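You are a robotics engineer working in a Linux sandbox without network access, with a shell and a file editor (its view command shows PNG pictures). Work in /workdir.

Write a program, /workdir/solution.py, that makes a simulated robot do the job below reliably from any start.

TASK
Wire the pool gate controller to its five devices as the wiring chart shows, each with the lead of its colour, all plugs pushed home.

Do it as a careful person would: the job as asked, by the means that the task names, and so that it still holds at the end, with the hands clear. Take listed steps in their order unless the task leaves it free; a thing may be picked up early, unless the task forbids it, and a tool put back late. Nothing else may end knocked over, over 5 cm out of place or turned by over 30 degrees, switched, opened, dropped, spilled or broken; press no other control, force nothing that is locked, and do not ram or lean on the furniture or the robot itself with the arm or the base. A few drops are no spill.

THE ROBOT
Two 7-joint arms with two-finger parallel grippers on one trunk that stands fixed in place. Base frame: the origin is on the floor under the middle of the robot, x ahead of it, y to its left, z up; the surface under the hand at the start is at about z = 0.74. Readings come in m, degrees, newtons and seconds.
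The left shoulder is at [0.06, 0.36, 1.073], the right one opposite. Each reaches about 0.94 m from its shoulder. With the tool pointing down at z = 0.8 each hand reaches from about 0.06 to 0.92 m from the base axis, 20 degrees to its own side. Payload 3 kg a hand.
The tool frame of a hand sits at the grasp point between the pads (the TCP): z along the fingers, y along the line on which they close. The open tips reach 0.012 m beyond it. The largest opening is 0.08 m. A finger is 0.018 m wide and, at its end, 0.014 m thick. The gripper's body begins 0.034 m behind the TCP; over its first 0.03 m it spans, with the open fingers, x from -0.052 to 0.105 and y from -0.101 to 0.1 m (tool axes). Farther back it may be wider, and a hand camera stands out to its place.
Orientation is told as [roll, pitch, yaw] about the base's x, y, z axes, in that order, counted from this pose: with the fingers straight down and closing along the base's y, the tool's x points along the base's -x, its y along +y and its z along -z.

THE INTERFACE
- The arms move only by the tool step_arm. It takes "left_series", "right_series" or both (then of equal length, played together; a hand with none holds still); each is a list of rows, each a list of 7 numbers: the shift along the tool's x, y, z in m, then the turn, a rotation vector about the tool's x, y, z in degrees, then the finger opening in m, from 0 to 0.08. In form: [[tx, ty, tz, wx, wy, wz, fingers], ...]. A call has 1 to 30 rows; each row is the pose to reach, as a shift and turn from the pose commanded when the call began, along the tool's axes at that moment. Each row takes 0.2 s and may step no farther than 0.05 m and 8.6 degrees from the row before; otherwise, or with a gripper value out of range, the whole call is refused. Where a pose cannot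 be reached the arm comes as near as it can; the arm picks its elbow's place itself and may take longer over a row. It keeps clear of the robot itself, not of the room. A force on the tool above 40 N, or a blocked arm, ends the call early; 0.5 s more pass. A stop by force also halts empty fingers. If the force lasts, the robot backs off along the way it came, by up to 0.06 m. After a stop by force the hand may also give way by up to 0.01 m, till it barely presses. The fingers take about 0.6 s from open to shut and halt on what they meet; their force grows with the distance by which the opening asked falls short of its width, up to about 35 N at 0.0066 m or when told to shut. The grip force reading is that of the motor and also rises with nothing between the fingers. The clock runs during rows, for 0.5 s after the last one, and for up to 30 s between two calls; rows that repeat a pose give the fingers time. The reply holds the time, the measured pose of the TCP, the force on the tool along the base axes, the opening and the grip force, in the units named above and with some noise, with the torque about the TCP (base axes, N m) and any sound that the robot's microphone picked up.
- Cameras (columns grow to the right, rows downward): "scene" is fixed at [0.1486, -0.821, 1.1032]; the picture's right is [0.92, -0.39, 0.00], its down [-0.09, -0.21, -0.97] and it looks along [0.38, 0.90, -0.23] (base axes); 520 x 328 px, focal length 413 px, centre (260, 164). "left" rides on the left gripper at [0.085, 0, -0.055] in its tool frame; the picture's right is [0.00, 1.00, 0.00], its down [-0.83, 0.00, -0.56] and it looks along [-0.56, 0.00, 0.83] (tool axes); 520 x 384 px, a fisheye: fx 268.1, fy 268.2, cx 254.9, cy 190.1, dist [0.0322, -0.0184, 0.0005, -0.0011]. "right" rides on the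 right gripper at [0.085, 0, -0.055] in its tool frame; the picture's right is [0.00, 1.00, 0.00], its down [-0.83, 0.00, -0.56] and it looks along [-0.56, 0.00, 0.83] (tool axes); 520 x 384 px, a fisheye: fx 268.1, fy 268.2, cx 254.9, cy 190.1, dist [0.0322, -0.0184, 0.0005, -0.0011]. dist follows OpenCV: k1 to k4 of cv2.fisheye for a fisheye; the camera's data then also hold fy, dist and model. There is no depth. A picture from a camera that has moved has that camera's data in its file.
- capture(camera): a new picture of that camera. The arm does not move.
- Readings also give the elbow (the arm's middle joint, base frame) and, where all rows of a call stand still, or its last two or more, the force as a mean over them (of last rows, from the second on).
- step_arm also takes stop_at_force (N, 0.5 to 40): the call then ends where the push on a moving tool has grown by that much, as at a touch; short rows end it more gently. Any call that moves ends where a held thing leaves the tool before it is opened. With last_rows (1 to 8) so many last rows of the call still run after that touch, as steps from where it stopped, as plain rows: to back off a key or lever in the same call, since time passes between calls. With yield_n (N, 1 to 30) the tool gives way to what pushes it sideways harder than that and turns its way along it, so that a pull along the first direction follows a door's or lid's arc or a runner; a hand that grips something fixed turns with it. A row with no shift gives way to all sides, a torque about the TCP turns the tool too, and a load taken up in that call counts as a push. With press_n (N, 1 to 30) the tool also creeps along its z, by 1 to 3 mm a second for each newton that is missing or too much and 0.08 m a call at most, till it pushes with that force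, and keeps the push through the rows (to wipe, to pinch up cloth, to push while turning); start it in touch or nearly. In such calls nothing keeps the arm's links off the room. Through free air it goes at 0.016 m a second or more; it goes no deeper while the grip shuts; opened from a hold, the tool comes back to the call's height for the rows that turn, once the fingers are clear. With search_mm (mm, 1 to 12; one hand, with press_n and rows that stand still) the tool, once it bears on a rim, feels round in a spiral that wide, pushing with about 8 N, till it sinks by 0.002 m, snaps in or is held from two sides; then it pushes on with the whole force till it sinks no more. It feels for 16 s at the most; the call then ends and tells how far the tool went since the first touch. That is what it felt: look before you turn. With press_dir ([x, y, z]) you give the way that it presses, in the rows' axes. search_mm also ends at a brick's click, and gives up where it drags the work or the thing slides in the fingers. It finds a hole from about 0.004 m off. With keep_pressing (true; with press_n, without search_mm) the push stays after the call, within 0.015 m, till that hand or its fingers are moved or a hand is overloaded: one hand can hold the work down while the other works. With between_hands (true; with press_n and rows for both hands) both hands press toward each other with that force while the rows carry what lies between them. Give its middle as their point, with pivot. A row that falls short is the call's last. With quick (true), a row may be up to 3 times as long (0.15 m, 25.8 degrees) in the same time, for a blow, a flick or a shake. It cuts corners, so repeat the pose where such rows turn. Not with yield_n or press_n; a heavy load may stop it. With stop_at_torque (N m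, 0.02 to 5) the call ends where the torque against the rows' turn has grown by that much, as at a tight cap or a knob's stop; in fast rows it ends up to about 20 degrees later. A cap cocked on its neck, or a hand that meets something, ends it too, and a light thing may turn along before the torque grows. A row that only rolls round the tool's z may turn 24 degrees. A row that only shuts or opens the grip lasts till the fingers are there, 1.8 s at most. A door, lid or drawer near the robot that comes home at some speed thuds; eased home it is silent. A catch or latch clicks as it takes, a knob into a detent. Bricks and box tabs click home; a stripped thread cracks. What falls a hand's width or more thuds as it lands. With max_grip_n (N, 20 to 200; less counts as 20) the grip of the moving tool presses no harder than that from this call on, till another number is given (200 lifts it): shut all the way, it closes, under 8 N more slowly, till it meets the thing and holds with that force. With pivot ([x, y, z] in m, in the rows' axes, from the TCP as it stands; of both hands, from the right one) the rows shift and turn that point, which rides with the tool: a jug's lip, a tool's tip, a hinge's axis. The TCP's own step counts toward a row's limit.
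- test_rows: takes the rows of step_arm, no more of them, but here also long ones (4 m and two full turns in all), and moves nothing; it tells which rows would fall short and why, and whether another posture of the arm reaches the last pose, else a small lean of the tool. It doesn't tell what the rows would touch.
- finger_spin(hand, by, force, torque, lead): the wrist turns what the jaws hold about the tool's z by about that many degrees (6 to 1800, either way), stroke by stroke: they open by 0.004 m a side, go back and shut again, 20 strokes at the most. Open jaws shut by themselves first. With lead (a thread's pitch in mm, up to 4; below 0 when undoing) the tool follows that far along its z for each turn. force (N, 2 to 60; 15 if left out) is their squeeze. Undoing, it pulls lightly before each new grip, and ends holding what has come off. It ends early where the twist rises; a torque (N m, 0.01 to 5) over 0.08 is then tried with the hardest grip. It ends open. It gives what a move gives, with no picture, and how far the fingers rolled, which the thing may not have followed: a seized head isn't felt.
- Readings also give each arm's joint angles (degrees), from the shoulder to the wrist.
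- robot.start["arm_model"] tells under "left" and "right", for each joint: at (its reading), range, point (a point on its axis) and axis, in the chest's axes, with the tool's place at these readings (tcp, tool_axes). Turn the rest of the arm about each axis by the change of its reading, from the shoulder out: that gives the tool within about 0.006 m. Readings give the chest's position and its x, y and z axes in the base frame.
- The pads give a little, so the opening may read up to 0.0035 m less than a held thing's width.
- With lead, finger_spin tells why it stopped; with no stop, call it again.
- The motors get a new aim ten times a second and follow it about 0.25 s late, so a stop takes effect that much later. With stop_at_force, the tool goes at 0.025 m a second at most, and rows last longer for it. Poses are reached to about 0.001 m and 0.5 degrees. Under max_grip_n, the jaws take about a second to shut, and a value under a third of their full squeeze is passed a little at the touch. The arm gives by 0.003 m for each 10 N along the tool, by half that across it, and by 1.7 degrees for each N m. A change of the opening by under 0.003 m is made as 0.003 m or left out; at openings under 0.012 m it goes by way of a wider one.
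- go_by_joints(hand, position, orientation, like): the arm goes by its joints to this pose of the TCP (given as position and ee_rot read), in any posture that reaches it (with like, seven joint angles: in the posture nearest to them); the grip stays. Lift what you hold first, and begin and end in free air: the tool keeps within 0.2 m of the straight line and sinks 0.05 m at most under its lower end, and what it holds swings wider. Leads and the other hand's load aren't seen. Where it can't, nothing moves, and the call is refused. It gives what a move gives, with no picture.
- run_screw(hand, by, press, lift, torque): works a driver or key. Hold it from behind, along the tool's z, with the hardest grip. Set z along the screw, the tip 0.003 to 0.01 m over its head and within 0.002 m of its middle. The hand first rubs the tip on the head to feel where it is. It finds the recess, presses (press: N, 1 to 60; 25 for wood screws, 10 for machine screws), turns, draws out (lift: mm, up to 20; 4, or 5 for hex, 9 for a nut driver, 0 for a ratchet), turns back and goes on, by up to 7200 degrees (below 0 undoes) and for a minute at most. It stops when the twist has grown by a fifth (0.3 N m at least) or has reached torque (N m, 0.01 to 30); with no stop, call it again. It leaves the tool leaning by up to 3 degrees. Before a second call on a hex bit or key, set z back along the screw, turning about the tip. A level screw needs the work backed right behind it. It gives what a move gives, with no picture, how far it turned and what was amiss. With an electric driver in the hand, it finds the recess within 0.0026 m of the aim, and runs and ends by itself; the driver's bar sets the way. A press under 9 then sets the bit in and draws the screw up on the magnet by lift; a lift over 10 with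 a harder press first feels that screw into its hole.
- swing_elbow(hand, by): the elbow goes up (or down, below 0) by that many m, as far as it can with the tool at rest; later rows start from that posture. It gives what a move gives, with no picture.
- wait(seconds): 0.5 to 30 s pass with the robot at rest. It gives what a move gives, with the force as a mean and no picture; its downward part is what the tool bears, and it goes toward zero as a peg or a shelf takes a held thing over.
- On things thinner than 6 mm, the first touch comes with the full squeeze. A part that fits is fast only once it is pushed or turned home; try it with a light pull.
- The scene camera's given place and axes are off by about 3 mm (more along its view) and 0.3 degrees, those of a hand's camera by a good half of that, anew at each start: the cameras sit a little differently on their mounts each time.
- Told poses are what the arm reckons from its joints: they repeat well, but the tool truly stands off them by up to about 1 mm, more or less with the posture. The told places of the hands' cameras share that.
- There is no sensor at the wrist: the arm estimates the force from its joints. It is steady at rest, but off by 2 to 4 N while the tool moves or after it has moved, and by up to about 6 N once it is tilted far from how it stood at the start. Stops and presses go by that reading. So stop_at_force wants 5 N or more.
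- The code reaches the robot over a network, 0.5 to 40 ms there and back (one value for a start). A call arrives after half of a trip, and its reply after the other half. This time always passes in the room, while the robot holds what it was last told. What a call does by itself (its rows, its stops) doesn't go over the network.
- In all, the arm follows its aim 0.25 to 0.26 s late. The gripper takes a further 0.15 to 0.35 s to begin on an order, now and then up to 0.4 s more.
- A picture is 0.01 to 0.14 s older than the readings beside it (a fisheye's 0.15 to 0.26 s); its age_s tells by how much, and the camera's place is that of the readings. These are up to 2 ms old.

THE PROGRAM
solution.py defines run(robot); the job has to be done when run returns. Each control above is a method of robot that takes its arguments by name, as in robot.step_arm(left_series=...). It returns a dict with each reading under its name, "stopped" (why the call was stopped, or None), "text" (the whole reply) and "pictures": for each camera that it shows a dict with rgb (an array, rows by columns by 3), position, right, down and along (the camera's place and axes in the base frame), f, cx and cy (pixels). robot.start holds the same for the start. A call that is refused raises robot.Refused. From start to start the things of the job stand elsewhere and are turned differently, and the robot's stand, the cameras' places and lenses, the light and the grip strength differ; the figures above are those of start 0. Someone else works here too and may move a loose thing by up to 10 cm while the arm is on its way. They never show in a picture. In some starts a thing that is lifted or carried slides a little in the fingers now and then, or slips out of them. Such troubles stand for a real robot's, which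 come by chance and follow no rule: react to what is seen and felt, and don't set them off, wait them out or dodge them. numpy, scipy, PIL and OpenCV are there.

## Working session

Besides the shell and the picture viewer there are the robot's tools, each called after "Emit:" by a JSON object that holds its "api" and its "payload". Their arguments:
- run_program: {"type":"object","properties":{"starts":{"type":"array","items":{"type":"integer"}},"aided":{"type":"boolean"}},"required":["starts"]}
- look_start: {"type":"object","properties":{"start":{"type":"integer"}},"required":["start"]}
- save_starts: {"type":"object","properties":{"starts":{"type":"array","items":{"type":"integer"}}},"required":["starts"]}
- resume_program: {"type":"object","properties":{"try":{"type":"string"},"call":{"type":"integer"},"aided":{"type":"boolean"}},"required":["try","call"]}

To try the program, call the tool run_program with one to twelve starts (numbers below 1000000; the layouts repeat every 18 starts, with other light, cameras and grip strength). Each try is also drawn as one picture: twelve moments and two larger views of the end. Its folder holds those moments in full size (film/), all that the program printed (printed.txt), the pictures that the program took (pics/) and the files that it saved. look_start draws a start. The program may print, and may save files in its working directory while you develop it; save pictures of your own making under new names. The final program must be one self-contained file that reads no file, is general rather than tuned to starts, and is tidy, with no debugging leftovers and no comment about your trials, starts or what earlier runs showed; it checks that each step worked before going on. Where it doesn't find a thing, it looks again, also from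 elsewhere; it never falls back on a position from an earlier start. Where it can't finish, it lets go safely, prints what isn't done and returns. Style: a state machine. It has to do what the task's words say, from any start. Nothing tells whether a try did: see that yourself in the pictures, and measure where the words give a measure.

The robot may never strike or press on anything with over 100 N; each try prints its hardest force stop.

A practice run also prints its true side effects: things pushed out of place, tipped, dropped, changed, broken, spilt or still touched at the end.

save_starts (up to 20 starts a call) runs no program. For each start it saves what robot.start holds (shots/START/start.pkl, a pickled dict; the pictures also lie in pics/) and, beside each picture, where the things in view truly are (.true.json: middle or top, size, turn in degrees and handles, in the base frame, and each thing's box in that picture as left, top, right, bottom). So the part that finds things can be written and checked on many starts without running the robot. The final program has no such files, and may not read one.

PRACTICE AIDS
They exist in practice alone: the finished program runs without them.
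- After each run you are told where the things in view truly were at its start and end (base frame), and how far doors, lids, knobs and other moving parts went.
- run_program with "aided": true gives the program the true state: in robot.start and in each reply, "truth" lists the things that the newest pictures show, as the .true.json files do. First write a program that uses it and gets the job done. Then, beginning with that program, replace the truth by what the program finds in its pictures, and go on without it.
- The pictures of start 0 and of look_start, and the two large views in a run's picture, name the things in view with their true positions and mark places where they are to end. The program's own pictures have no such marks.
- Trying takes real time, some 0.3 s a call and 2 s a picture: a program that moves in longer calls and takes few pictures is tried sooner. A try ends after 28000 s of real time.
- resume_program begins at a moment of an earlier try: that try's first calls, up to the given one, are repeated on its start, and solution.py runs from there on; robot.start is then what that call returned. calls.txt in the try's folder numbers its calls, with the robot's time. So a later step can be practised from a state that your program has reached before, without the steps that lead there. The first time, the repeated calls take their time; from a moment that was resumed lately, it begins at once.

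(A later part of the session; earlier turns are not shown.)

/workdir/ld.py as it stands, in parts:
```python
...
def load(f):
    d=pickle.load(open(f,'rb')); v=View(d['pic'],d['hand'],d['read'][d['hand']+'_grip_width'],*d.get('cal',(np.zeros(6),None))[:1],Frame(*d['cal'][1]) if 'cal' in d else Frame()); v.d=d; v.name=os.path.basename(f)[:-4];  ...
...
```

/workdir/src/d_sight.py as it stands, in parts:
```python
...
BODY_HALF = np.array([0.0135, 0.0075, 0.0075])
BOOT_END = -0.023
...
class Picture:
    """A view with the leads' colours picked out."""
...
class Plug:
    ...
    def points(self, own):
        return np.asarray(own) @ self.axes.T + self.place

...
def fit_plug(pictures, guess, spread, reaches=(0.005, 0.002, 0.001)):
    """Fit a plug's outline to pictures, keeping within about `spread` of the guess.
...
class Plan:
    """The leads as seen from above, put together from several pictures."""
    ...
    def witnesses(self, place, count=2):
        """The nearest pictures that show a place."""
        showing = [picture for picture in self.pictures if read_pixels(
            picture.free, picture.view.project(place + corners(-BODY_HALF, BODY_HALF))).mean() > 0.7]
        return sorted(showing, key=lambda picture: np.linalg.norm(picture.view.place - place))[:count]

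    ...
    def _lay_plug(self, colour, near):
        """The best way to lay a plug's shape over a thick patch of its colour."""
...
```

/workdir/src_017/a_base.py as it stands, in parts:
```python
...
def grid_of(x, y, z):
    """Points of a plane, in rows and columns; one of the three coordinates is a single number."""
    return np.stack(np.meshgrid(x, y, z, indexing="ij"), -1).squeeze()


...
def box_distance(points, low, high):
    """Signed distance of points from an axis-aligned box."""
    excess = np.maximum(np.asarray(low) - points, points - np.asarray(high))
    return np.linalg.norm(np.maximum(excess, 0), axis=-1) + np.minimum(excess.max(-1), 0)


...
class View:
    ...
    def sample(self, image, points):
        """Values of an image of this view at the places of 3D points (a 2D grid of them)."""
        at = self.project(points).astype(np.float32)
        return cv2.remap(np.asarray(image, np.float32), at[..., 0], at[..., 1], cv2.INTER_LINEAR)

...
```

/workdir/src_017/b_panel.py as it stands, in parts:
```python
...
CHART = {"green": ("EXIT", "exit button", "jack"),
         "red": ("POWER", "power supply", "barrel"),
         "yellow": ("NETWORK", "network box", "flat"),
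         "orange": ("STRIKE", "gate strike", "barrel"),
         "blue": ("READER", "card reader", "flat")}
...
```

```bash
cd /workdir; cat dev.py dev2.py st.py rs.py ld.py sv.py ed.py; ls runs
```

```text
# ---- development harness
import pickle, time as _time
class Spy:
    def __init__(s, robot):
        s.r = robot; s.start = robot.start; s.Refused = robot.Refused; s.n = 0; s.log = open('log.txt', 'w'); s.tag = ''; s.last = {k: v for k, v in s.start.items() if k != 'pictures'}
    def cal(s, h):
        a = s.__dict__.get('arms', {}).get(h)
        return dict(cal=(a.mount, (*a.frame.origin, a.frame.yaw))) if a else {}
    def __getattr__(s, name):
        f = getattr(s.r, name)
        def g(**kw):
            t = _time.time()
            try: r = f(**kw)
            except s.Refused as e:
                print(s.n, name, 'REFUSED', e, file=s.log, flush=True); raise
            s.n += 1
            h = kw.get('hand') or kw.get('camera') or ('left' if 'left_series' in kw else 'right' if 'right_series' in kw else None)
            if name == 'capture':
                pickle.dump(dict(pic=dict(r['pictures'][h]), hand=h, tag=s.tag, **s.cal(h), read=s.last, truth=r.get('truth')), open(f'{s.n:03d}.pkl', 'wb'))
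                print(s.n, name, h, f'{_time.time()-t:.1f}s', file=s.log, flush=True)
            elif h and name != 'test_rows':
                extra = [l for l in r['text'].split('\n') if not l.startswith(('left', 'right', 'clock', 'chest'))]
                print(s.n, f"t={r['clock']:.0f}", name[:4], h, r[h+'_position'], r[h+'_ee_rot'], 'F', r[h+'_force'], 'w', r[h+'_grip_width'], np.round(r[h+'_joint angles']).astype(int).tolist(), r['stopped'] or '', extra or '', f'{_time.time()-t:.1f}s', file=s.log, flush=True)
            if name not in ('capture', 'test_rows'): s.last = {k: v for k, v in r.items() if k != 'pictures'}
            return r
        return g
COL=dict(green=(0,160,0),red=(0,0,255),yellow=(0,220,230),orange=(0,130,255),blue=(255,60,0))
def draw_plan(pl,plugs,sc=1.5,extra=()):
    im=np.full(pl.seen.shape+(3,),255.); im[~pl.seen]=200
    for c in TINTS: a=pl.cables[c][...,None]; im=im*(1-a)+a*np.array(COL[c])
    im=cv2.resize(im[::-1,::-1].astype(np.uint8),None,fx=sc,fy=sc,interpolation=cv2.INTER_CUBIC)
    px=lambda p:(np.c_[(pl.Y[-1]-p[:,1])/pl.PITCH+.5,(pl.X[-1]-p[:,0])/pl.PITCH+.5]*sc-.5).round().astype(np.int32)
    for p in plugs:
        cv2.polylines(im,[px(p.points(np.array([[.013,.0075,0],[.026,0,0],[.013,-.0075,0],[-.013,-.0075,0],[-.013,.0075,0]])))],True,(0,0,0),1)
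        if hasattr(p,'cable'): cv2.polylines(im,[px(p.cable)],False,(0,0,0),1)
    for e in extra: cv2.polylines(im,[px(np.array(e))],False,(255,0,255),1)
    return im
import traceback
def say(*a):
    print(*a, file=SPY.log, flush=True); print(SPY.n,*a, file=STORY, flush=True)
def hs(h): return f"{h.arm.hand[0] if h.arm else '-'} {h.plug.colour}->{h.plug.socket} at{(h.plug.place[:2]*1000).round().astype(int).tolist()} y{h.plug.yaw:.0f} reach{h.reach*1000:.0f} hy{h.yaw} l{h.lean:.0f} g{h.gap*1000:.0f} o{h.opening*1000:.0f} c{h.cost:.1f}"
_fit=fit_facets; LAST={}
def fit_facets(picture,guess,*a):
    r=_fit(picture,guess,*a); LAST['fit']=None if r is None else ((r.place-guess.place)*1000).round(1); return r
class DevJob(Job):
    k=0
    def step(s,state):
        name=state.__name__; n0=SPY.n
        try: nxt=state()
        except (Trouble,s.robot.Refused) as e:
            say('!',name,e); raise
        except Exception:
            say(traceback.format_exc()); raise
        if name=='choose':
            what='finish' if nxt==s.finish else 'rake '+s.arm.hand if s.purpose=='rake' else s.purpose+' '+hs(s.hold)
            say(f'#{s.k}',what,'missing' if s.scene.missing else '',*s.scene.missing)
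            ex=[] if s.purpose=='rake' or nxt==s.finish else [[s.hold.place-heading(s.hold.yaw+90)*(s.hold.opening/2+.014),s.hold.place+heading(s.hold.yaw+90)*(s.hold.opening/2+.014)]]
            cv2.imwrite(f'plan{s.k:02d}.png',draw_plan(s.scene.plan,s.scene.plugs,1.0,ex)); s.k+=1
        if name=='take': say('  took',hs(s.hold)[-38:],'w',s.arm.read('grip_width'))
        if name=='lay': say('  laid',(s.arm.place[:2]*1000).round(),round(np.degrees(np.arctan2(s.arm.facing[1,2],s.arm.facing[0,2]))))
        if name=='aim': say('  aim',LAST['fit'],nxt.__name__)
        if name=='push': say('  push',((s.arm.place-s.tool_pose(0)[0])*1000).round(1),'S'*('snap' in s.arm.heard))
        if name=='ease' and SPY.n>n0: say('  ease',SPY.n-n0,'S'*('snap' in s.arm.heard),nxt.__name__)
        if name=='stretch' and SPY.n>n0+1: say('  stretched')
        if name=='draw': say('  drew',(s.arm.place[:2]*1000).round())
        if name in('release','inspect','reseat'): say('  '+name,nxt.__name__,len(s.seated))
        pop=any('pop' in a.heard for a in s.arms.values())
        if pop and not s.pop: say('  POP in',name)
        s.pop=pop
        return nxt
    pop=False
    def gap_at(s,name):
        g=Job.gap_at(s,name); say('    gap',name,None if g is None else round(g*1000,1)); return g
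def run(robot):
    global SPY,STORY
    SPY=Spy(robot); STORY=open('story.txt','w'); j=DevJob(SPY); SPY.arms=j.arms
    j.run(); print('actions',j.actions,'calls',SPY.n,'clock',SPY.last['clock'])
import sys,re
L=open(f'runs/{sys.argv[1]}/story.txt').read().split('\n'); out=[]
for l in L:
    if not l.strip(): continue
    n,_,r=l.partition(' '); r=r.strip()
    if r.startswith('#'):
        r=re.sub(r' (l35|g1|g2|o28|o23|reach8)(?= )','',r).replace('plug in','IN'); out.append(n+r)
    elif not out: out.append(l)
    elif r.startswith('took'): w=float(r.split()[-1])*1000; out[-1]+='' if 13.5<w<15 or 1.5<w<3.5 else f' w{w:.0f}'
    elif r.startswith('gap'): out[-1]+=' g'+r.split()[-1]
    elif r.startswith('release') : out[-1]+=' ='+r.split()[-1]
    elif r.startswith('reseat') : out[-1]+=' R'
    elif r.startswith('aim'): out[-1]+=f" |{n}"+(re.sub(r"\s+"," ",r).replace("[ ","[").replace(" push","").replace("aim","") if ("None" in r or "push" not in r or max(abs(float(x)) for x in re.findall(r"-?[\d.]+",r))>3.5) else "")
    elif r.startswith('push'): out[-1]+=' |'+re.sub(r'\s+',' ',r).replace('[ ','[').replace('push ','P')
    else: out[-1]+=f' |{n} '+re.sub(r'\s+',' ',r)
a,b=(int(x) for x in sys.argv[2:4]) if len(sys.argv)>3 else (0,99)
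out=[re.sub(r' \|P\[[^]]*\] S',' S',x) for x in out]; out=[re.sub(r' y(-?\d+) hy\1 ',r' y\1 ',x).replace(' release','').replace('power supply','psu').replace('card reader','card').replace('network box','net').replace('gate strike','gate').replace('exit button','exit').replace('take a finger came down on something','finger').replace('the plug ','') for x in out]; out=[re.sub(r' (red|blue|green|orange|yellow)->',r' \1>',x) for x in out]
print('\n'.join(x[:300] for x in out[a:b]))
# rs.py RUN CALL 'python lines run with j' : build a solution that resumes there
import sys,pickle,glob,os,re,numpy as np
run,call=sys.argv[1],int(sys.argv[2]); cal={}
for f in sorted(glob.glob(f'runs/{run}/[0-9]*.pkl'),key=lambda f:int(os.path.basename(f)[:-4]))[9:16]:
    d=pickle.load(open(f,'rb')); cal[d['hand']]=[np.array(c).tolist() for c in d['cal']]
seated={}
for l in open(f'runs/{run}/story.txt'):
    w=l.split()
    if not w or not w[0].isdigit() or int(w[0])>call: continue
    if w[1]=='gap':
        name=' '.join(w[2:-1]); g=w[-1]
        if g=='None' or float(g)>2.2: seated.pop(name,None)
        else: seated[name]=float(g)/1000
s=f'''
def run(robot):
    global SPY,STORY
    SPY=Spy(robot); STORY=open('story.txt','w'); j=DevJob(SPY); SPY.arms=j.arms; cal={cal!r}
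    for h,a in j.arms.items(): a.settle(np.array(cal[h][0]),Frame(*cal[h][1]))
    for name in SOCKETS: j.servers[name]=[arm for arm in j.arms.values() if all(arm.reaches(working_place(seated_plug(name, out)), WORK_FACING) for out in (-0.01, 0.06))]
    j.seated={seated!r}; j.locate=j.survey
    {(sys.argv[3] if len(sys.argv)>3 else 'pass').replace(chr(10),chr(10)+'    ')}
    j.run(); print('actions',j.actions,'calls',SPY.n,'clock',SPY.last['clock'])
'''
open('xr.py','w').write(s); os.system('sh mk.sh dev2.py xr.py'); print(seated)
import pickle,glob,json,sys,time,os
from mont import mont
for _f in sorted(glob.glob('/workdir/src/*.py')): exec(compile(open(_f).read(),_f,'exec'))
def load(f):
    d=pickle.load(open(f,'rb')); v=View(d['pic'],d['hand'],d['read'][d['hand']+'_grip_width'],*d.get('cal',(np.zeros(6),None))[:1],Frame(*d['cal'][1]) if 'cal' in d else Frame()); v.d=d; v.name=os.path.basename(f)[:-4]; return v
def views(run): return [load(f) for f in sorted(glob.glob(run+'/[0-9]*.pkl'))]
SURV=['runs/013_start0']+sorted(glob.glob('runs/014_*'),key=lambda s:int(s.split('start')[1]))
def bgr(im): return np.clip(im,0,255).astype(np.uint8)[...,::-1].copy() if im.ndim==3 else cv2.cvtColor(np.clip(im,0,255).astype(np.uint8),cv2.COLOR_GRAY2BGR)
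def label(im,t): cv2.putText(im,str(t),(3,14),0,0.5,(0,0,255),1); return im
COL=dict(green=(0,160,0),red=(0,0,255),yellow=(0,220,230),orange=(0,130,255),blue=(255,60,0))
def draw_plan(pl,plugs,sc=1.5,extra=()):
    im=np.full(pl.seen.shape+(3,),255.); im[~pl.seen]=200
    for c in TINTS: a=pl.cables[c][...,None]; im=im*(1-a)+a*np.array(COL[c])
    im=cv2.resize(im[::-1,::-1].astype(np.uint8),None,fx=sc,fy=sc,interpolation=cv2.INTER_CUBIC)
    px=lambda p:(np.c_[(pl.Y[-1]-p[:,1])/pl.PITCH+.5,(pl.X[-1]-p[:,0])/pl.PITCH+.5]*sc-.5).round().astype(np.int32)
    for p in plugs:
        cv2.polylines(im,[px(p.points(np.array([[.013,.0075,0],[.026,0,0],[.013,-.0075,0],[-.013,-.0075,0],[-.013,.0075,0]])))],True,(0,0,0),1)
        if hasattr(p,'cable'): cv2.polylines(im,[px(p.cable)],False,(0,0,0),1)
    for e in extra: cv2.polylines(im,[px(np.array(e))],False,(255,0,255),1)
    return im
def truth_plugs(V,P):
    T={}
    for v in V:
        for t in v.d.get('truth') or []:
            if 'plug' in t['name']:
                c=t['name'].split()[0]; u=heading(t['yaw']+90); L=TIPS[CHART[c][2]][2]
                T[c,tuple(t['centre'])]=(c,P.from_base(np.array(t['centre'])+(0.012-L)/2*u),wrap(t['yaw']+90),t['tilt'])
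    return list(T.values())
from ld import *
# sv.py RUN CALL [n]: the last n pictures before a call
r='runs/'+sys.argv[1]; n=int(sys.argv[3]) if len(sys.argv)>3 else 3
fs=[f for f in sorted(glob.glob(r+'/[0-9]*.pkl'),key=lambda f:int(os.path.basename(f)[:-4])) if int(os.path.basename(f)[:-4])<=int(sys.argv[2])][-n:]
V=[load(f) for f in fs]
mont([label(bgr(v.rgb),v.name) for v in V],'v/a.png',min(n,3),float(sys.argv[4]) if len(sys.argv)>4 else 1)
def sub(f,a,b,n=1):
    s=open(f).read(); assert s.count(a)>=1,(f,a); open(f,'w').write(s.replace(a,b,n))
def between(f,a,b,new):
    s=open(f).read(); i=s.index(a); j=s.index(b,i) if b else len(s); open(f,'w').write(s[:i]+new+s[j:])
A,B,C,D,E,J=['src/'+n+'.py' for n in ('a_base','b_panel','c_arm','d_sight','e_plan','f_job')]
002_start0
003_start0
003_start8
004_start26
006_start0
007_start11
008_start11
009_start0
010_start11
011_start0
012_start0
013_start0
014_start1
014_start10
014_start11
014_start12
014_start2
014_start26
014_start3
014_start4
014_start5
014_start6
014_start7
014_start9
015_start0
015_start1
015_start3
016_start2
017_start1
017_start2
017_start4
017_start5
018_start1
019_start1
020_start18
020_start19
020_start21
020_start22
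020_start23
020_start29
021_start23
022_start23
023_start23
024_start23
025_start23
```

```bash
cd /workdir; for r in 020_start18 020_start21 020_start23; do echo == $r; grep -n -i "force\|block" runs/$r/log.txt | grep -v "press\|search" | cut -c1-260 | head -20; done; python st.py 020_start18
```

```text
== 020_start18
37:48 t=65 step left [0.5325, 0.2251, 0.7558] [-0.3, 35.2, -148.1] F [-0.6, 1.3, 2.9] w 0.023 [-37, 47, 54, 136, -115, 58, -43] stopped in row 4 (left hand): the force on the tool changed by as much as was asked; the commanded pose now lies on the row's line, 
43:52 t=72 step left [0.4738, 0.2913, 0.7703] [0.2, 34.8, -80.1] F [0.6, 0.9, 3.6] w 0.0025 [-39, 45, 56, 133, -74, 74, -8] stopped in row 6 (left hand): the force on the tool changed by as much as was asked; the commanded pose now lies on the row's line, as f
76:90 t=124 step left [0.5431, 0.2894, 0.7556] [-0.4, 42.2, -136.2] F [0.8, 0.5, 1.4] w 0.0021 [-40, 46, 52, 137, -116, 66, -35] stopped in row 1 (left hand): the force on the tool passed its limit at 40 N (the readings are from after the stop); the commanded 
392:415 t=581 step left [0.49, 0.1002, 0.7557] [-0.1, 35.1, -99.3] F [1.0, 1.1, 3.1] w 0.0143 [-11, 56, 55, 116, -75, 82, -12] stopped in row 4 (left hand): the force on the tool changed by as much as was asked; the commanded pose now lies on the row's line, a
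399:419 t=589 step left [0.4035, 0.166, 0.7597] [0.1, 34.9, -79.7] F [0.4, 0.8, 2.9] w 0.0021 [-23, 50, 58, 132, -66, 77, 6] stopped in row 7 (left hand): the force on the tool changed by as much as was asked; the commanded pose now lies on the row's line, as 
601:631 t=870 step right [0.3793, -0.3634, 0.7552] [0.0, 35.0, 102.8] F [-0.4, 3.0, 1.0] w 0.0283 [-112, -32, 125, 159, -65, 10, -21] stopped in row 5 (right hand): the force on the tool passed its limit at 40 N (the readings are from after the stop); the comm
682:715 t=987 step right [0.4669, -0.3496, 0.7553] [0.0, 34.9, 120.1] F [-0.4, 3.6, 1.3] w 0.0283 [-52, 40, 55, 147, -107, 60, -27] stopped in row 5 (right hand): the force on the tool passed its limit at 40 N (the readings are from after the stop); the comman
715:748 t=1031 step left [0.4318, 0.1736, 0.7592] [0.0, 35.3, -99.0] F [1.5, 0.6, 4.0] w 0.0141 [-22, 48, 57, 133, -77, 76, -7] stopped in row 4 (left hand): the force on the tool changed by as much as was asked; the commanded pose now lies on the row's line, 
731:766 t=1052 step left [0.436, 0.2369, 0.7702] [0.0, 35.0, -92.3] F [-1.0, -0.9, 2.4] w 0.0281 [-32, 43, 58, 138, -76, 72, -7] stopped in row 4 (left hand): the force on the tool changed by as much as was asked; the commanded pose now lies on the row's line,
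747:784 t=1075 step left [0.4294, 0.1624, 0.7593] [-0.1, 35.1, -97.0] F [1.7, 0.3, 2.6] w 0.014 [-22, 50, 58, 132, -76, 78, -5] stopped in row 4 (left hand): the force on the tool changed by as much as was asked; the commanded pose now lies on the row's line, 
764:803 t=1098 step left [0.4322, 0.1858, 0.7587] [0.0, 35.1, -119.1] F [0.9, 0.5, 4.0] w 0.0183 [-27, 45, 58, 141, -91, 71, -17] stopped in row 4 (left hand): the force on the tool changed by as much as was asked; the commanded pose now lies on the row's line
817:858 t=1178 step left [0.4348, 0.1998, 0.7589] [0.1, 35.1, -113.2] F [1.4, 0.1, 3.9] w 0.0178 [-28, 45, 57, 140, -88, 71, -15] stopped in row 4 (left hand): the force on the tool changed by as much as was asked; the commanded pose now lies on the row's line
== 020_start21
195:213 t=297 step left [0.5221, 0.1742, 0.7698] [-0.4, 34.8, -81.6] F [0.4, -0.6, 2.2] w 0.0274 [-20, 54, 54, 114, -68, 82, -8] stopped in row 4 (left hand): the force on the tool changed by as much as was asked; the commanded pose now lies on the row's line,
390:415 t=572 step left [0.5701, 0.1667, 0.7646] [0.3, 35.2, 152.5] F [-1.5, -1.1, 3.3] w 0.0137 [-44, 58, 53, 126, -136, 25, -93] stopped in row 1 (left hand): the force on the tool passed its limit at 40 N (the readings are from after the stop); the commande
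422:447 t=616 step left [0.5957, 0.3012, 0.7631] [-0.1, 34.9, -140.2] F [-1.0, -0.6, 0.5] w 0.0029 [-50, 55, 58, 130, -116, 62, -52] stopped in row 7 (left hand): the force on the tool changed by as much as was asked; the commanded pose now lies on the row's l
== 020_start23
43:52 t=69 step left [0.4736, 0.4139, 0.7666] [0.2, 35.3, -80.2] F [0.8, 0.1, 0.9] w 0.002 [-55, 41, 54, 138, -83, 69, -15] stopped in row 7 (left hand): the force on the tool changed by as much as was asked; the commanded pose now lies on the row's line, as f
65:75 t=101 step right [0.4428, -0.1911, 0.7696] [0.0, 34.8, 80.1] F [-0.2, -0.6, 2.1] w 0.0022 [-27, 49, 58, 129, -68, 79, 1] stopped in row 7 (right hand): the force on the tool changed by as much as was asked; the commanded pose now lies on the row's line, 
127:141 t=191 step left [0.4276, 0.2724, 0.7717] [-0.1, 35.2, -79.9] F [0.7, -1.8, -1.5] w 0.0022 [-39, 43, 59, 139, -72, 74, -2] stopped in row 6 (left hand): the force on the tool changed by as much as was asked; the commanded pose now lies on the row's line
390:407 t=559 step left [0.4622, 0.2284, 0.7631] [-0.1, 35.0, -88.3] F [1.0, -2.9, 3.3] w 0.0137 [-30, 46, 56, 132, -74, 75, -7] stopped in row 2 (left hand): the force on the tool passed its limit at 40 N (the readings are from after the stop); the commanded 
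42#0 move l red>psu at[-63, 236] y82 reach71 hy27 c0.8 |51 laid [-130. 242.] 100
64#1 rake left
83#2 move l blue>card at[-23, 303] y54 reach59 hy37 l42 o18 c0.6 |92 laid [-188. 270.] 100
106#3 move r blue>READER at[-67, -202] y-96 reach71 hy-31 o29 c2.9 |115 laid [-160. -142.] -100
129#4 move r orange>gate at[-50, -262] y-29 reach47 hy-39 o14 c0.4 |138 laid [-177. -214.] -100
152#5 move r yellow>net at[-25, -125] y-54 reach59 hy-24 l42 c0.7 |162 laid [-175. -42.] -100
176#6 IN r orange>gate at[-182, -266] y-90 g6 c0.4 |189 S g-0.3 =1
209#7 IN l blue>card at[-193, 345] y98 c0.0 |222 S g1.0 =2
242#8 IN r blue>READER at[-207, -190] y-116 g6 c0.4 |255 S g-0.4 =3
273#9 IN r yellow>net at[-122, -131] y-70 hy-54 g6 o35 c0.8 |280 ! take the jaws closed on nothing
293#10 move r red>POWER at[-119, -274] y-110 reach-4 hy62 o32 c0.9 |302 laid [-186. -244.] 80
317#11 IN r green>exit at[-207, -319] y-85 c0.0 |330 S g0.0 =4
349#12 IN l green>EXIT at[-248, 239] y95 c0.0 |362 S g0.6 =5
380#13 IN r yellow>net at[-138, -143] y-105 g6 c0.4 |393 [-1.4 -0.6 0.6] roll
408#14 move l yellow>NETWORK at[-107, 135] y81 reach83 hy81 o14 c0.5 |418 laid [-201. 118.] 100 |418 POP in lay g0.8 gNone g-0.3 g0.1 g-0.3 |450 inspect survey 4
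463#15 IN l green>EXIT at[-82, 124] y-19 c0.0 |477 |P[-5.9 -1.8 2.2] |481 ease 2 S g0.9 =5
496#16 IN r yellow>net at[-207, -353] y-72 c0.0 |509 [1.5 -0.7 -2.3] roll
524#17 IN r yellow>net at[-122, -394] y-32 c0.0 |533 ! carry did not come along
550#18 move r red>POWER at[-178, -275] y-157 l15 c0.2 |559 laid [-156. -272.] -80
573#19 move r red>POWER at[-161, -296] y-121 l15 c0.2 |582 laid [-169. -292.] -100
596#20 IN r yellow>net at[-123, -397] y-26 c0.0 |610 [0.9 -0.6 -0.6] roll
625#21 IN r yellow>net at[-224, -421] y-76 c0.0 |634 ! carry did not come along
651#22 IN l yellow>NETWORK at[-137, 129] y70 hy62 g6 o32 c0.6 |664 [1. -1.7 -1.9] roll
679#23 IN l yellow>NETWORK at[-91, 85] y19 o22 c0.1 |692 S g0.9 =6
709#24 IN r yellow>net at[-133, -406] y-60 c0.0 |722 S g-0.1 =7
742#25 move l orange>STRIKE at[-168, 197] y87 reach59 hy84 o14 c2.4 |748 ! finger
760#26 IN l orange>STRIKE at[-169, 196] y87 g6 c4.4 |766 ! finger
778#27 move l orange>STRIKE at[-169, 196] y88 reach59 hy100 o18 c2.6 |784 ! finger
797#28 move l orange>STRIKE at[-169, 196] y86 reach59 hy78 o14 c2.4 |803 ! finger
816#29 IN r red>POWER at[-164, -305] y-120 hy-128 o32 c0.2 |829 S g0.8 =8
852#30 move l orange>STRIKE at[-171, 198] y89 reach59 hy84 o14 c2.4 |858 ! finger
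871#31 move l orange>STRIKE at[-170, 199] y90 reach59 hy85 o14 c2.4 |880 laid [-175. 82.] 100
894#32 IN l orange>STRIKE at[-216, 170] y114 g6 o22 c0.4 |907 [0.1 -2.1 -4.1] |P[-4.1 -1.7 -0.3] |910 ease 1 S g-0.8 =9
931#33 IN l red>psu at[-182, 135] y124 g6 c0.4 |944 |P[-3.8 -0.8 2.6] |951 ease 5 g6.5 =9 g6.4 R |963 ease 1 S g0.8 =10 g0.6 g1.1 g1.0 g1.0 g1.0 g-0.5 g-0.5 g-0.0 g-0.1 g-0.1 |1003 inspect finish 10
```

```bash
cd /workdir; for p in "020_start18 90" "020_start18 631" "020_start18 715" "020_start21 415" "020_start23 407"; do set -- $p; echo == $p; grep -B3 -A1 "^$2 t=" runs/$1/log.txt | sed 's/the force on the tool//; s/(the readings are from after the stop); the commanded pose now lies//' | cut -c1-330; done; cat runs/020_start18/printed.txt | tail -5
```

```text
== 020_start18 90
87 capture left 0.7s
88 t=121 step left [0.5419, 0.2899, 0.7745] [-0.5, 42.2, -136.3] F [1.4, -0.4, 0.7] w 0.0178 [-42, 44, 55, 138, -113, 65, -36]   1.1s
89 t=122 step left [0.5426, 0.2902, 0.7554] [-0.4, 42.2, -136.2] F [0.5, 0.5, 5.0] w 0.0176 [-40, 46, 52, 137, -116, 66, -35]   0.7s
90 t=124 step left [0.5431, 0.2894, 0.7556] [-0.4, 42.2, -136.2] F [0.8, 0.5, 1.4] w 0.0021 [-40, 46, 52, 137, -116, 66, -35] stopped in row 1 (left hand):  passed its limit at 40 N (the readings are from after the stop); the commanded pose is now the measured one ['stops so far: 1, the hardest at 40 N', 'stopped in row 1 (left 
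91 t=125 step left [0.543, 0.2901, 0.7904] [-0.4, 42.2, -136.1] F [0.6, 0.1, -0.3] w 0.0021 [-43, 40, 56, 139, -111, 64, -37]  ['stops so far: 1, the hardest at 40 N'] 1.6s
== 020_start18 631
627 t=864 step right [0.3778, -0.364, 0.8257] [0.0, 35.1, 104.1] F [0.0, 2.4, 0.3] w 0.0603 [-106, -2, 114, 164, -73, 35, -27]  ['stops so far: 1, the hardest at 40 N'] 0.7s
629 capture right 2.6s
630 t=868 step right [0.3794, -0.3636, 0.7752] [0.0, 35.0, 102.8] F [0.0, 3.9, 0.4] w 0.0283 [-110, -25, 122, 161, -65, 15, -24]  ['stops so far: 1, the hardest at 40 N'] 1.0s
631 t=870 step right [0.3793, -0.3634, 0.7552] [0.0, 35.0, 102.8] F [-0.4, 3.0, 1.0] w 0.0283 [-112, -32, 125, 159, -65, 10, -21] stopped in row 5 (right hand):  passed its limit at 40 N (the readings are from after the stop); the commanded pose is now the measured one ['stops so far: 2, the hardest at 40 N', 'stopped in row 5 (
632 t=871 step right [0.3792, -0.3633, 0.7553] [0.0, 35.0, 102.8] F [-0.3, 3.0, 0.9] w 0.0143 [-111, -32, 125, 159, -65, 10, -21]  ['stops so far: 2, the hardest at 40 N'] 1.1s
== 020_start18 715
711 t=982 step right [0.4685, -0.3496, 0.8255] [0.0, 35.1, 120.1] F [-1.1, 1.8, 2.3] w 0.0603 [-63, 26, 69, 151, -95, 53, -35]  ['stops so far: 2, the hardest at 40 N'] 0.5s
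713 capture right 0.7s
714 t=985 step right [0.467, -0.3497, 0.775] [0.0, 34.9, 120.1] F [0.1, 3.1, 1.3] w 0.0283 [-54, 35, 58, 148, -104, 58, -29]  ['stops so far: 2, the hardest at 40 N'] 1.0s
715 t=987 step right [0.4669, -0.3496, 0.7553] [0.0, 34.9, 120.1] F [-0.4, 3.6, 1.3] w 0.0283 [-52, 40, 55, 147, -107, 60, -27] stopped in row 5 (right hand):  passed its limit at 40 N (the readings are from after the stop); the commanded pose is now the measured one ['stops so far: 3, the hardest at 40 N', 'stopped in row 5 (ri
716 t=989 step right [0.4669, -0.3496, 0.7555] [0.0, 34.9, 120.1] F [-0.4, 3.4, 2.2] w 0.0143 [-52, 39, 55, 147, -107, 60, -27]  ['stops so far: 3, the hardest at 40 N'] 1.3s
== 020_start21 415
412 capture left 0.8s
413 t=570 step left [0.5711, 0.1687, 0.7807] [0.4, 34.9, 152.9] F [-1.0, -2.1, 1.4] w 0.0277 [-45, 55, 54, 127, -133, 24, -94]   0.9s
414 t=571 step left [0.571, 0.1684, 0.7608] [0.5, 34.9, 152.9] F [-2.2, -1.7, 0.8] w 0.0277 [-44, 58, 52, 126, -136, 25, -93]   0.9s
415 t=572 step left [0.5701, 0.1667, 0.7646] [0.3, 35.2, 152.5] F [-1.5, -1.1, 3.3] w 0.0137 [-44, 58, 53, 126, -136, 25, -93] stopped in row 1 (left hand):  passed its limit at 40 N (the readings are from after the stop); the commanded pose is now the measured one ['heard: thud', 'stops so far: 1, the hardest at 40 N', 'stopped
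  took 115] y-27 reach8 hy-27 l35 g6 o28 c0.4 w 0.0137
== 020_start23 407
404 capture left 0.7s
405 t=557 step left [0.4608, 0.2297, 0.7811] [-0.1, 35.0, -88.0] F [0.8, -3.2, -0.7] w 0.028 [-32, 44, 58, 133, -72, 75, -8]   0.9s
406 t=558 step left [0.4609, 0.2296, 0.7614] [-0.1, 35.0, -87.9] F [1.9, -1.9, 1.1] w 0.028 [-30, 47, 55, 132, -74, 75, -7]   1.2s
407 t=559 step left [0.4622, 0.2284, 0.7631] [-0.1, 35.0, -88.3] F [1.0, -2.9, 3.3] w 0.0137 [-30, 46, 56, 132, -74, 75, -7] stopped in row 2 (left hand):  passed its limit at 40 N (the readings are from after the stop); the commanded pose is now the measured one ['heard: thud', 'stops so far: 1, the hardest at 40 N', 'stopped i
  took , 187] y92 reach8 hy92 l35 g6 o28 c0.4 w 0.0137
take: a finger came down on something
take: a finger came down on something
take: a finger came down on something
All ten plugs are home.
actions 43 calls 1007 clock 1398.3
```

```bash
cd /workdir; cat t11.py; cat mont.py; python - <<'E'
import pickle,glob
for r in sorted(glob.glob('runs/020_*')):
    fs=sorted(glob.glob(r+'/[0-9]*.pkl'),key=lambda f:int(f.split('/')[-1][:-4]))
    d=pickle.load(open(fs[20],'rb')); print(r,len(fs),d['cal'][1],d['cal'][0].round(4))
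E
python st.py 020_start19 | tail -12; python st.py 020_start22 | tail -22; nproc
```

```text
from ld import *
import types
PP=pickle.load(open('pp.pkl','rb'))
exec(open('dev2.py').read().split('def hs')[1].split('\n')[0].join(['def hs','']))
for r in SURV[:int(sys.argv[1])]:
    st=pickle.load(open(f"shots/{r.split('start')[1]}/start.pkl",'rb'))
    V=views(r); P,M,n=calibrate(V[2:],Frame(*PP[r]),0.0003)
    for v in V: v.settle(M[v.hand],P)
    j=Job(types.SimpleNamespace(start=st))
    for a in j.arms.values(): a.settle(M[a.hand],P)
    for name in SOCKETS: j.servers[name]=[arm for arm in j.arms.values() if all(arm.reaches(working_place(seated_plug(name, out)), WORK_FACING) for out in (-0.01, 0.06))]
    t=time.time(); j.scene=Scene([Picture(v) for v in V[2:]],set()); t1=time.time(); nx=j.choose(); t2=time.time()
    print(r[-7:],P.origin[:2].round(2),''.join('B' if len(v)==2 else v[0].hand[0] if v else '-' for v in j.servers.values()),j.scene.missing,j.purpose,j.arm.hand if j.purpose=='rake' else hs(j.hold),round(t1-t,1),round(t2-t1,1))
    if j.purpose=='move' and j.hold.reach<SHORT_REACH:
        a=j.arm; a.place,a.facing=j.hold.place+LAY_RISE*UP,j.hold.facing; a.reply=dict(a.reply,**{a.hand+'_joint angles':a.posture(a.place,a.facing)}); ro=j.scene.lay_route(j.hold,j.servers[j.socket]); print('   ',ro and (ro[-1][0].round(3),round(np.degrees(np.arctan2(ro[-1][1][1,2],ro[-1][1][0,2])))),round(time.time()-t2,1))
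import sys,pickle,numpy as np,cv2
def mont(ims,out,cols=3,sc=1.0):
    ims=[cv2.resize(i,None,fx=sc,fy=sc,interpolation=cv2.INTER_CUBIC) if sc!=1 else i for i in ims]
    h=max(i.shape[0] for i in ims); w=max(i.shape[1] for i in ims)
    rows=(len(ims)+cols-1)//cols
    M=np.zeros((h*rows,w*cols,3),np.uint8)
    for k,i in enumerate(ims): M[k//cols*h:k//cols*h+i.shape[0],k%cols*w:k%cols*w+i.shape[1]]=i
    cv2.imwrite(out,M)
if __name__=='__main__':
    cols=int(sys.argv[1]); sc=float(sys.argv[2]); ims=[]
    for f in sys.argv[3:]:
        if f.endswith('pkl'): im=pickle.load(open(f,'rb'))['pic']['rgb'][:,:,::-1]
        else: im=cv2.imread(f)
        if im.shape[0]==384: im=im[::-1,::-1]
        im=im.copy(); cv2.putText(im,f.split('/')[-1],(3,14),0,0.45,(0,0,255),1); ims.append(im)
    mont(ims,'v/a.png',cols,sc)
runs/020_start18 188 (np.float64(0.6040762400311975), np.float64(0.04890777389751827), np.float64(0.7387640749508232), np.float64(0.02823952907468628)) [-0.     -0.0009 -0.     -0.229   0.0868 -0.0133]
runs/020_start19 124 (np.float64(0.7539138326985128), np.float64(0.0009724042496616601), np.float64(0.7398616419583929), np.float64(-0.058795385916334486)) [-0.0006  0.0012 -0.0008 -0.0331  0.0262 -0.115 ]
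runs/020_start21 176 (np.float64(0.7559956199061731), np.float64(0.05052838200589608), np.float64(0.7400665165889336), np.float64(-0.06077809292796212)) [ 0.0004  0.      0.0004  0.0436 -0.094  -0.2626]
runs/020_start22 123 (np.float64(0.7040365772514013), np.float64(-0.00015946654686621665), np.float64(0.7398633149784835), np.float64(0.041796417963954766)) [ 0.0009  0.0006 -0.0025 -0.0696 -0.0438  0.1993]
runs/020_start23 249 (np.float64(0.6027724985208535), np.float64(0.05048565217218033), np.float64(0.740230831256271), np.float64(-0.06936213291592551)) [ 1.100e-03 -8.000e-04 -2.000e-04  1.974e-01 -7.630e-02 -2.565e-01]
runs/020_start29 186 (np.float64(0.8044851483728487), np.float64(0.10093075113139521), np.float64(0.7399939673518015), np.float64(-0.027188569350936772)) [ 0.0005  0.      0.0003  0.0045 -0.0672  0.0294]
219#6 move r red>POWER at[-22, -265] y-76 reach95 hy-21 l42 o29 c1.7 |228 drew [-215. -176.]
243#7 IN r orange>gate at[-220, -252] y-106 g6 o22 c0.3 |256 |P[-2.7 -0.9 3.5] |260 ease 2 S g0.0 =1
277#8 IN l blue>card at[-153, 331] y88 c0.0 |290 S g-0.2 =2
309#9 IN r green>exit at[-209, -370] y-108 c0.0 |322 S g0.1 =3
341#10 IN l green>EXIT at[-206, 179] y106 g6 c0.4 |354 S g-0.3 =4
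372#11 IN r yellow>net at[-185, -107] y-100 g6 c0.4 |381 ! carry did not come along
393#12 move r yellow>net at[-189, -122] y-103 g6 c0.4 |402 laid [-171. -112.] -80
416#13 IN r yellow>net at[-171, -124] y-91 g6 c0.4 |429 S g-0.1 =5
449#14 IN l yellow>NETWORK at[-117, 125] y74 hy58 o35 c0.4 |462 S g-0.8 =6
500#15 IN l red>psu at[-187, 291] y91 c0.0 missing orange blue |511 stretched |514 S g0.1 =7
553#16 IN l red>POWER at[-115, 23] y-54 hy-38 g6 o35 c0.8 missing orange blue |567 |P[-2. 1.4 2. ] |571 ease 2 S g-0.6 =8
607#17 finish missing orange blue
43#0 move r green>exit at[-77, -394] y-84 reach71 hy-54 o18 c0.6 |52 laid [-188. -330.] -100
66#1 move l red>psu at[-47, 210] y90 reach71 hy23 l42 o29 c0.9 w1 |75 laid [-158. 150.] 100
89#2 move r blue>READER at[-44, -135] y-83 reach83 hy-28 l42 o29 c0.9 w1 |99 laid [-188. -50.] -100
113#3 move l blue>card at[-103, 426] y97 reach-4 hy97 l15 c0.4 |122 laid [-141. 424.] 100
137#4 rake left
156#5 move l orange>STRIKE at[-74, 303] y74 reach59 hy49 o18 c2.6 |165 laid [-177. 234.] 100
179#6 IN r yellow>net at[-183, -191] y-85 c0.0 |192 S g1.0 =1
212#7 IN l yellow>NETWORK at[-216, 103] y91 c0.0 |225 S g0.3 =2
243#8 IN l blue>card at[-138, 417] y113 c0.0 |256 S g0.2 =3
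275#9 move r orange>gate at[-144, -260] y-89 g6 c0.4 |284 laid [-129. -233.] -60
298#10 IN r green>exit at[-207, -401] y-112 c0.0 |311 S g0.9 =4
330#11 IN l green>EXIT at[-139, 146] y93 g6 c0.4 |343 S g0.1 =5
361#12 IN r blue>READER at[-166, -122] y-97 g6 c0.4 |374 [8.6 -1.2 0.1] |P[-13.2 -0.3 5.7] |382 ease 6 aim |385 [-3.8 0.1 4.6] |P[-13.9 5.9 2.1] |393 ease 6 withdraw |395 laid [-184. -72.] -100
409#13 IN r orange>gate at[-135, -236] y-71 g6 c0.4 |422 ! aim has slipped out
439#14 IN r orange>gate at[-112, -270] y-55 hy-47 g6 o32 c0.6 |452 S g1.1 =6
471#15 move l orange>STRIKE at[-161, 195] y84 reach59 hy76 o14 c0.4 |480 laid [-175. 62.] 100
494#16 IN l orange>STRIKE at[-191, 119] y109 g6 c0.4 |507 S g0.1 =7
530#17 IN l red>psu at[-183, 199] y73 c0.0 |541 stretched |544 S g0.2 =8
563#18 move r red>POWER at[-174, -63] y-64 g6 c0.4 |573 laid [-214. -12.] -100
607#19 IN r red>POWER at[-229, -21] y-66 c0.0 missing blue |621 S g0.4 =9
664#20 finish missing blue
2
```

```bash
cd /workdir; cat >> ld.py <<'E'
def seated_at(run,call):
    seated={}
    for l in open(f'runs/{run}/story.txt'):
        w=l.split()
        if not w or not w[0].isdigit() or int(w[0])>call: continue
        if w[1]=='gap':
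            name=' '.join(w[2:-1]); g=w[-1]
            if g=='None' or float(g)>2.2: seated.pop(name,None)
            else: seated[name]=float(g)/1000
    return seated
def pkls(run): return sorted(glob.glob(f'runs/{run}/[0-9]*.pkl'),key=lambda f:int(os.path.basename(f)[:-4]))
def survey_at(run,call,n=None):
    "pictures of the survey that ended at a call"
    fs=[f for f in pkls(run) if int(os.path.basename(f)[:-4])<=call]; V=[]
    for f in fs[::-1]:
        v=load(f)
        if abs(v.place[0]+0.2)>0.01 or v.place[2]<0.2 or len(V)>=(n or 9): break
        V.append(v)
    return V[::-1]
def choices(run):
    return [(int(l.split()[0]),l.split(None,1)[1].strip()) for l in open(f'runs/{run}/story.txt') if len(l.split())>1 and l.split()[1].startswith('#')]
E
cat > t13.py <<'E'
from ld import *
# candidates' statistics
rows=[]
for run in sys.argv[1:]:
  for call,txt in choices(run)[::2]:
    V=survey_at(run,call)[:3]; seated=seated_at(run,call)
    if len(V)<3: continue
    pl=Plan([Picture(v) for v in V],seated)
    for colour,(port,device,_) in CHART.items():
        need=sum(n not in seated for n in (port,device))
        left, grid, found = pl.bodies[colour].copy(), grid_of(pl.X, pl.Y, BODY_HALF[2]), []
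        for _ in range(need+2):
            thick = cv2.GaussianBlur(left, (0, 0), 0.005 / pl.PITCH)
            if thick.max() < 0.36: break
            plug = pl._lay_plug(colour, grid[np.unravel_index(np.argmax(thick), thick.shape)])
            pics = pl.witnesses(plug.place); t=thick.max()
            if pics:
                plug, support = fit_plug(pics, plug, np.array([4, 4, 0.3, 0.5, 0.5, 8]))
                top = plug.points(grid_of(np.linspace(-0.011, 0.011, 9), np.linspace(-0.005, 0.005, 5), BODY_HALF[2]))
                own=pics[0].view.sample(pics[0].cover[colour], top); anyc=pics[0].view.sample(np.max(list(pics[0].cover.values()),0), top)
                found.append((round(float(t),2),round(support,2),round(float(own.mean()),2),round(float(anyc.mean()),2),(plug.place[:2]*1000).round().astype(int).tolist()))
            left[box_distance((grid - plug.place) @ plug.axes, [BOOT_END, 0, 0], BODY_HALF * [1, 0, 0]) < 0.015] = 0
        found.sort(key=lambda f:-f[1]*f[3])
        for k,f in enumerate(found): rows.append((run,call,colour,k<need,need,len(found))+f)
pickle.dump(rows,open('cand.pkl','wb'))
E
time python t13.py 020_start19 020_start22 020_start18 020_start29 020_start23; python - <<'E'
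import pickle,numpy as np
R=pickle.load(open('/workdir/cand.pkl','rb'))
T=np.array([r[6:10] for r in R if r[3]]); F=np.array([r[6:10] for r in R if not r[3]])
print(len(T),len(F)); print(np.percentile(T,[0,1,3,10,50],axis=0)); print(np.percentile(F,[50,90,97,99,100],axis=0))
for r in R:
    if r[3] and (r[6]<0.55 or r[7]<0.45 or r[9]<0.8) or not r[3] and r[7]>0.35 and r[9]>0.6: print(r)
E
```

```text
434 714
[[0.37   0.21   0.     0.38  ]
 [0.533  0.3666 0.3833 0.5466]
 [0.7097 0.5    0.5899 0.7798]
 [0.88   0.593  0.893  0.933 ]
 [0.91   0.93   1.     1.    ]]
[[0.42   0.38   0.27   0.38  ]
 [0.49   0.46   0.41   0.69  ]
 [0.54   0.48   0.45   0.8061]
 [0.59   0.5    0.5487 0.87  ]
 [0.7    0.51   0.91   0.97  ]]
('020_start19', 43, 'yellow', True, 2, 4, 0.9, np.float64(0.42), 0.96, 0.96, [-183, -145])
('020_start19', 43, 'yellow', True, 2, 4, 0.92, np.float64(0.5), 0.39, 0.39, [-84, 416])
('020_start19', 43, 'orange', False, 2, 4, 0.5, np.float64(0.38), 0.48, 0.86, [-99, 249])
('020_start19', 43, 'blue', True, 2, 4, 0.92, np.float64(0.8), 0.71, 0.71, [-152, 336])
('020_start19', 111, 'green', True, 2, 4, 0.4, np.float64(0.43), 0.0, 0.43, [-104, -161])
('020_start19', 111, 'yellow', False, 2, 4, 0.49, np.float64(0.45), 0.18, 0.76, [-149, 3])
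('020_start19', 111, 'orange', False, 2, 4, 0.48, np.float64(0.39), 0.38, 0.88, [-155, 14])
('020_start19', 177, 'yellow', False, 2, 4, 0.55, np.float64(0.46), 0.25, 0.72, [-155, -17])
('020_start19', 177, 'orange', False, 2, 4, 0.52, np.float64(0.37), 0.39, 0.9, [-180, -111])
('020_start19', 219, 'yellow', False, 2, 4, 0.46, np.float64(0.46), 0.18, 0.76, [-153, 32])
('020_start19', 277, 'red', False, 2, 4, 0.61, np.float64(0.44), 0.45, 0.7, [-166, 132])
('020_start19', 277, 'orange', False, 1, 3, 0.45, np.float64(0.4), 0.29, 0.8, [-163, 8])
('020_start19', 277, 'blue', False, 2, 4, 0.39, np.float64(0.43), 0.35, 0.65, [-146, -94])
('020_start19', 341, 'red', False, 2, 4, 0.59, np.float64(0.47), 0.42, 0.73, [-167, 132])
('020_start19', 341, 'orange', False, 1, 3, 0.52, np.float64(0.37), 0.4, 0.71, [-169, -34])
('020_start19', 393, 'red', False, 2, 4, 0.61, np.float64(0.48), 0.42, 0.66, [-164, 132])
('020_start19', 393, 'orange', True, 1, 3, 0.49, np.float64(0.52), 0.47, 0.92, [-164, -11])
('020_start19', 393, 'orange', False, 1, 3, 0.7, np.float64(0.41), 0.89, 0.97, [-146, 198])
('020_start19', 449, 'orange', True, 1, 3, 0.66, np.float64(0.52), 0.25, 0.56, [-148, 173])
('020_start19', 449, 'orange', False, 1, 3, 0.47, np.float64(0.39), 0.18, 0.66, [-148, -52])
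('020_start19', 449, 'blue', True, 1, 3, 0.73, np.float64(0.44), 0.67, 0.82, [-142, -236])
('020_start19', 553, 'orange', True, 1, 3, 0.6, np.float64(0.52), 0.15, 0.54, [-148, 174])
('020_start19', 553, 'blue', True, 1, 3, 0.43, np.float64(0.57), 0.38, 0.8, [-144, -231])
('020_start19', 553, 'blue', False, 1, 3, 0.39, np.float64(0.37), 0.08, 0.63, [-141, -13])
('020_start22', 89, 'green', False, 2, 4, 0.44, np.float64(0.38), 0.38, 0.84, [-126, -25])
('020_start22', 137, 'green', False, 2, 4, 0.44, np.float64(0.36), 0.39, 0.65, [-129, 11])
('020_start22', 137, 'red', False, 2, 4, 0.48, np.float64(0.44), 0.14, 0.62, [-121, -21])
('020_start22', 179, 'green', False, 2, 4, 0.42, np.float64(0.39), 0.37, 0.73, [-124, -40])
('020_start22', 179, 'red', False, 2, 4, 0.39, np.float64(0.44), 0.26, 0.96, [-151, -255])
('020_start22', 243, 'red', False, 2, 4, 0.5, np.float64(0.42), 0.1, 0.67, [-123, -4])
('020_start22', 361, 'blue', False, 1, 3, 0.44, np.float64(0.48), 0.43, 0.8, [-89, 81])
('020_start22', 664, 'blue', True, 1, 3, 0.37, np.float64(0.41), 0.08, 0.38, [-143, 34])
('020_start18', 42, 'red', True, 2, 4, 0.91, np.float64(0.36), 0.99, 0.99, [-121, -330])
('020_start18', 42, 'red', False, 2, 4, 0.38, np.float64(0.38), 0.35, 0.71, [-92, 141])
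('020_start18', 42, 'red', False, 2, 4, 0.53, np.float64(0.41), 0.1, 0.65, [-88, 96])
('020_start18', 42, 'yellow', True, 2, 4, 0.5, np.float64(0.38), 0.49, 0.49, [-27, -74])
('020_start18', 42, 'orange', True, 2, 4, 0.96, np.float64(0.33), 0.89, 0.89, [-41, -319])
('020_start18', 42, 'blue', True, 2, 4, 0.97, np.float64(0.55), 0.72, 0.72, [-12, 322])
('020_start18', 42, 'blue', True, 2, 4, 0.94, np.float64(0.31), 0.84, 0.85, [-60, -253])
('020_start18', 129, 'orange', False, 2, 4, 0.45, np.float64(0.41), 0.41, 0.67, [-130, -216])
('020_start18', 176, 'red', False, 2, 4, 0.44, np.float64(0.36), 0.35, 0.84, [-137, 222])
('020_start18', 176, 'orange', False, 2, 4, 0.41, np.float64(0.38), 0.3, 0.69, [-226, -56])
('020_start18', 242, 'red', False, 2, 4, 0.43, np.float64(0.41), 0.41, 0.79, [-142, 227])
('020_start18', 293, 'yellow', False, 2, 4, 0.49, np.float64(0.46), 0.06, 0.73, [-123, 26])
('020_start18', 293, 'yellow', False, 2, 4, 0.46, np.float64(0.45), 0.38, 0.7, [-133, 116])
('020_start18', 349, 'yellow', False, 2, 4, 0.45, np.float64(0.36), 0.41, 0.62, [-131, 118])
('020_start18', 408, 'orange', True, 1, 3, 0.61, np.float64(0.7), 0.54, 0.78, [-162, 174])
('020_start18', 496, 'green', False, 0, 2, 0.39, np.float64(0.39), 0.25, 0.64, [-139, -109])
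('020_start18', 496, 'orange', False, 1, 3, 0.43, np.float64(0.46), 0.34, 0.73, [-154, -57])
('020_start18', 550, 'yellow', False, 2, 4, 0.42, np.float64(0.42), 0.31, 0.8, [-168, 47])
('020_start18', 596, 'yellow', False, 2, 4, 0.44, np.float64(0.36), 0.34, 0.79, [-168, 55])
('020_start18', 596, 'blue', False, 0, 2, 0.4, np.float64(0.37), 0.26, 0.66, [-190, 1])
('020_start18', 651, 'orange', False, 1, 3, 0.49, np.float64(0.44), 0.23, 0.69, [-156, -6])
('020_start18', 709, 'yellow', False, 1, 3, 0.47, np.float64(0.51), 0.19, 0.66, [-161, -115])
('020_start18', 760, 'yellow', False, 0, 2, 0.47, np.float64(0.42), 0.28, 0.64, [-158, -155])
('020_start18', 797, 'yellow', False, 0, 2, 0.47, np.float64(0.41), 0.28, 0.64, [-158, -155])
('020_start18', 852, 'red', False, 1, 3, 0.47, np.float64(0.41), 0.29, 0.65, [-173, 157])
('020_start18', 852, 'orange', False, 1, 3, 0.42, np.float64(0.47), 0.16, 0.61, [-160, 16])
('020_start18', 894, 'red', True, 1, 3, 0.66, np.float64(0.67), 0.62, 0.76, [-178, 154])
('020_start18', 894, 'orange', False, 1, 3, 0.48, np.float64(0.39), 0.28, 0.93, [-146, -35])
('020_start18', 894, 'orange', False, 1, 3, 0.51, np.float64(0.45), 0.42, 0.69, [-155, -91])
('020_start29', 41, 'orange', True, 2, 4, 0.62, np.float64(0.21), 0.84, 0.84, [56, -329])
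('020_start29', 41, 'blue', True, 2, 4, 0.96, np.float64(0.45), 0.68, 0.68, [-53, 366])
('020_start29', 87, 'orange', False, 2, 4, 0.45, np.float64(0.36), 0.34, 0.7, [-139, 72])
('020_start29', 139, 'orange', False, 2, 4, 0.43, np.float64(0.44), 0.33, 0.71, [-141, 64])
('020_start29', 187, 'red', False, 2, 4, 0.54, np.float64(0.38), 0.47, 0.71, [-148, 1])
('020_start29', 187, 'yellow', False, 2, 4, 0.43, np.float64(0.46), 0.27, 0.64, [-183, -88])
('020_start29', 247, 'red', False, 2, 4, 0.52, np.float64(0.43), 0.43, 0.62, [-146, 0])
('020_start29', 299, 'red', False, 2, 4, 0.5, np.float64(0.41), 0.41, 0.62, [-146, 1])
('020_start29', 464, 'blue', False, 2, 4, 0.41, np.float64(0.37), 0.39, 0.7, [-132, 315])
('020_start29', 577, 'yellow', False, 0, 2, 0.48, np.float64(0.5), 0.39, 0.77, [-154, -73])
('020_start29', 631, 'green', False, 0, 2, 0.39, np.float64(0.43), 0.36, 0.73, [-159, -98])
('020_start29', 705, 'yellow', False, 0, 2, 0.53, np.float64(0.45), 0.45, 0.67, [-151, -60])
('020_start29', 705, 'blue', False, 1, 3, 0.39, np.float64(0.44), 0.33, 0.65, [-155, 65])
('020_start29', 765, 'orange', True, 1, 3, 0.86, np.float64(0.79), 0.65, 0.79, [-139, 207])
('020_start29', 825, 'yellow', False, 0, 2, 0.5, np.float64(0.45), 0.3, 0.79, [-173, -179])
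('020_start29', 825, 'orange', False, 0, 2, 0.44, np.float64(0.38), 0.4, 0.72, [-169, -199])
('020_start29', 881, 'green', False, 0, 2, 0.4, np.float64(0.4), 0.3, 0.72, [-161, -26])
('020_start29', 881, 'orange', False, 0, 2, 0.45, np.float64(0.44), 0.38, 0.87, [-169, -204])
('020_start23', 42, 'yellow', True, 2, 4, 0.94, np.float64(0.65), 0.58, 0.58, [-225, 352])
('020_start23', 42, 'yellow', False, 2, 4, 0.5, np.float64(0.47), 0.35, 0.74, [-215, 102])
('020_start23', 42, 'blue', True, 2, 3, 0.92, np.float64(0.65), 0.69, 0.69, [-148, 346])
('020_start23', 42, 'blue', True, 2, 3, 0.88, np.float64(0.34), 0.99, 0.99, [-146, -227])
('020_start23', 88, 'yellow', False, 2, 4, 0.45, np.float64(0.45), 0.21, 0.62, [-214, 122])
('020_start23', 131, 'yellow', False, 2, 4, 0.48, np.float64(0.38), 0.24, 0.79, [-214, 122])
('020_start23', 185, 'yellow', False, 2, 4, 0.46, np.float64(0.45), 0.4, 0.78, [-212, 33])
('020_start23', 185, 'yellow', False, 2, 4, 0.46, np.float64(0.38), 0.22, 0.73, [-214, 116])
('020_start23', 315, 'red', False, 2, 4, 0.52, np.float64(0.47), 0.15, 0.87, [-151, 210])
('020_start23', 315, 'red', False, 2, 4, 0.5, np.float64(0.41), 0.5, 0.83, [-150, 102])
('020_start23', 315, 'orange', False, 1, 3, 0.41, np.float64(0.44), 0.31, 0.61, [-137, -137])
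('020_start23', 369, 'yellow', False, 0, 2, 0.5, np.float64(0.44), 0.36, 0.66, [-176, -208])
('020_start23', 369, 'orange', True, 1, 3, 0.72, np.float64(0.65), 0.55, 0.72, [-143, 204])
('020_start23', 369, 'orange', False, 1, 3, 0.43, np.float64(0.38), 0.37, 0.74, [-143, -163])
('020_start23', 524, 'red', False, 2, 4, 0.49, np.float64(0.41), 0.41, 0.74, [-156, -24])
('020_start23', 524, 'orange', False, 0, 2, 0.46, np.float64(0.43), 0.43, 0.8, [-152, -82])
real	1m44.653s
user	1m43.795s
sys	0m1.069s
```

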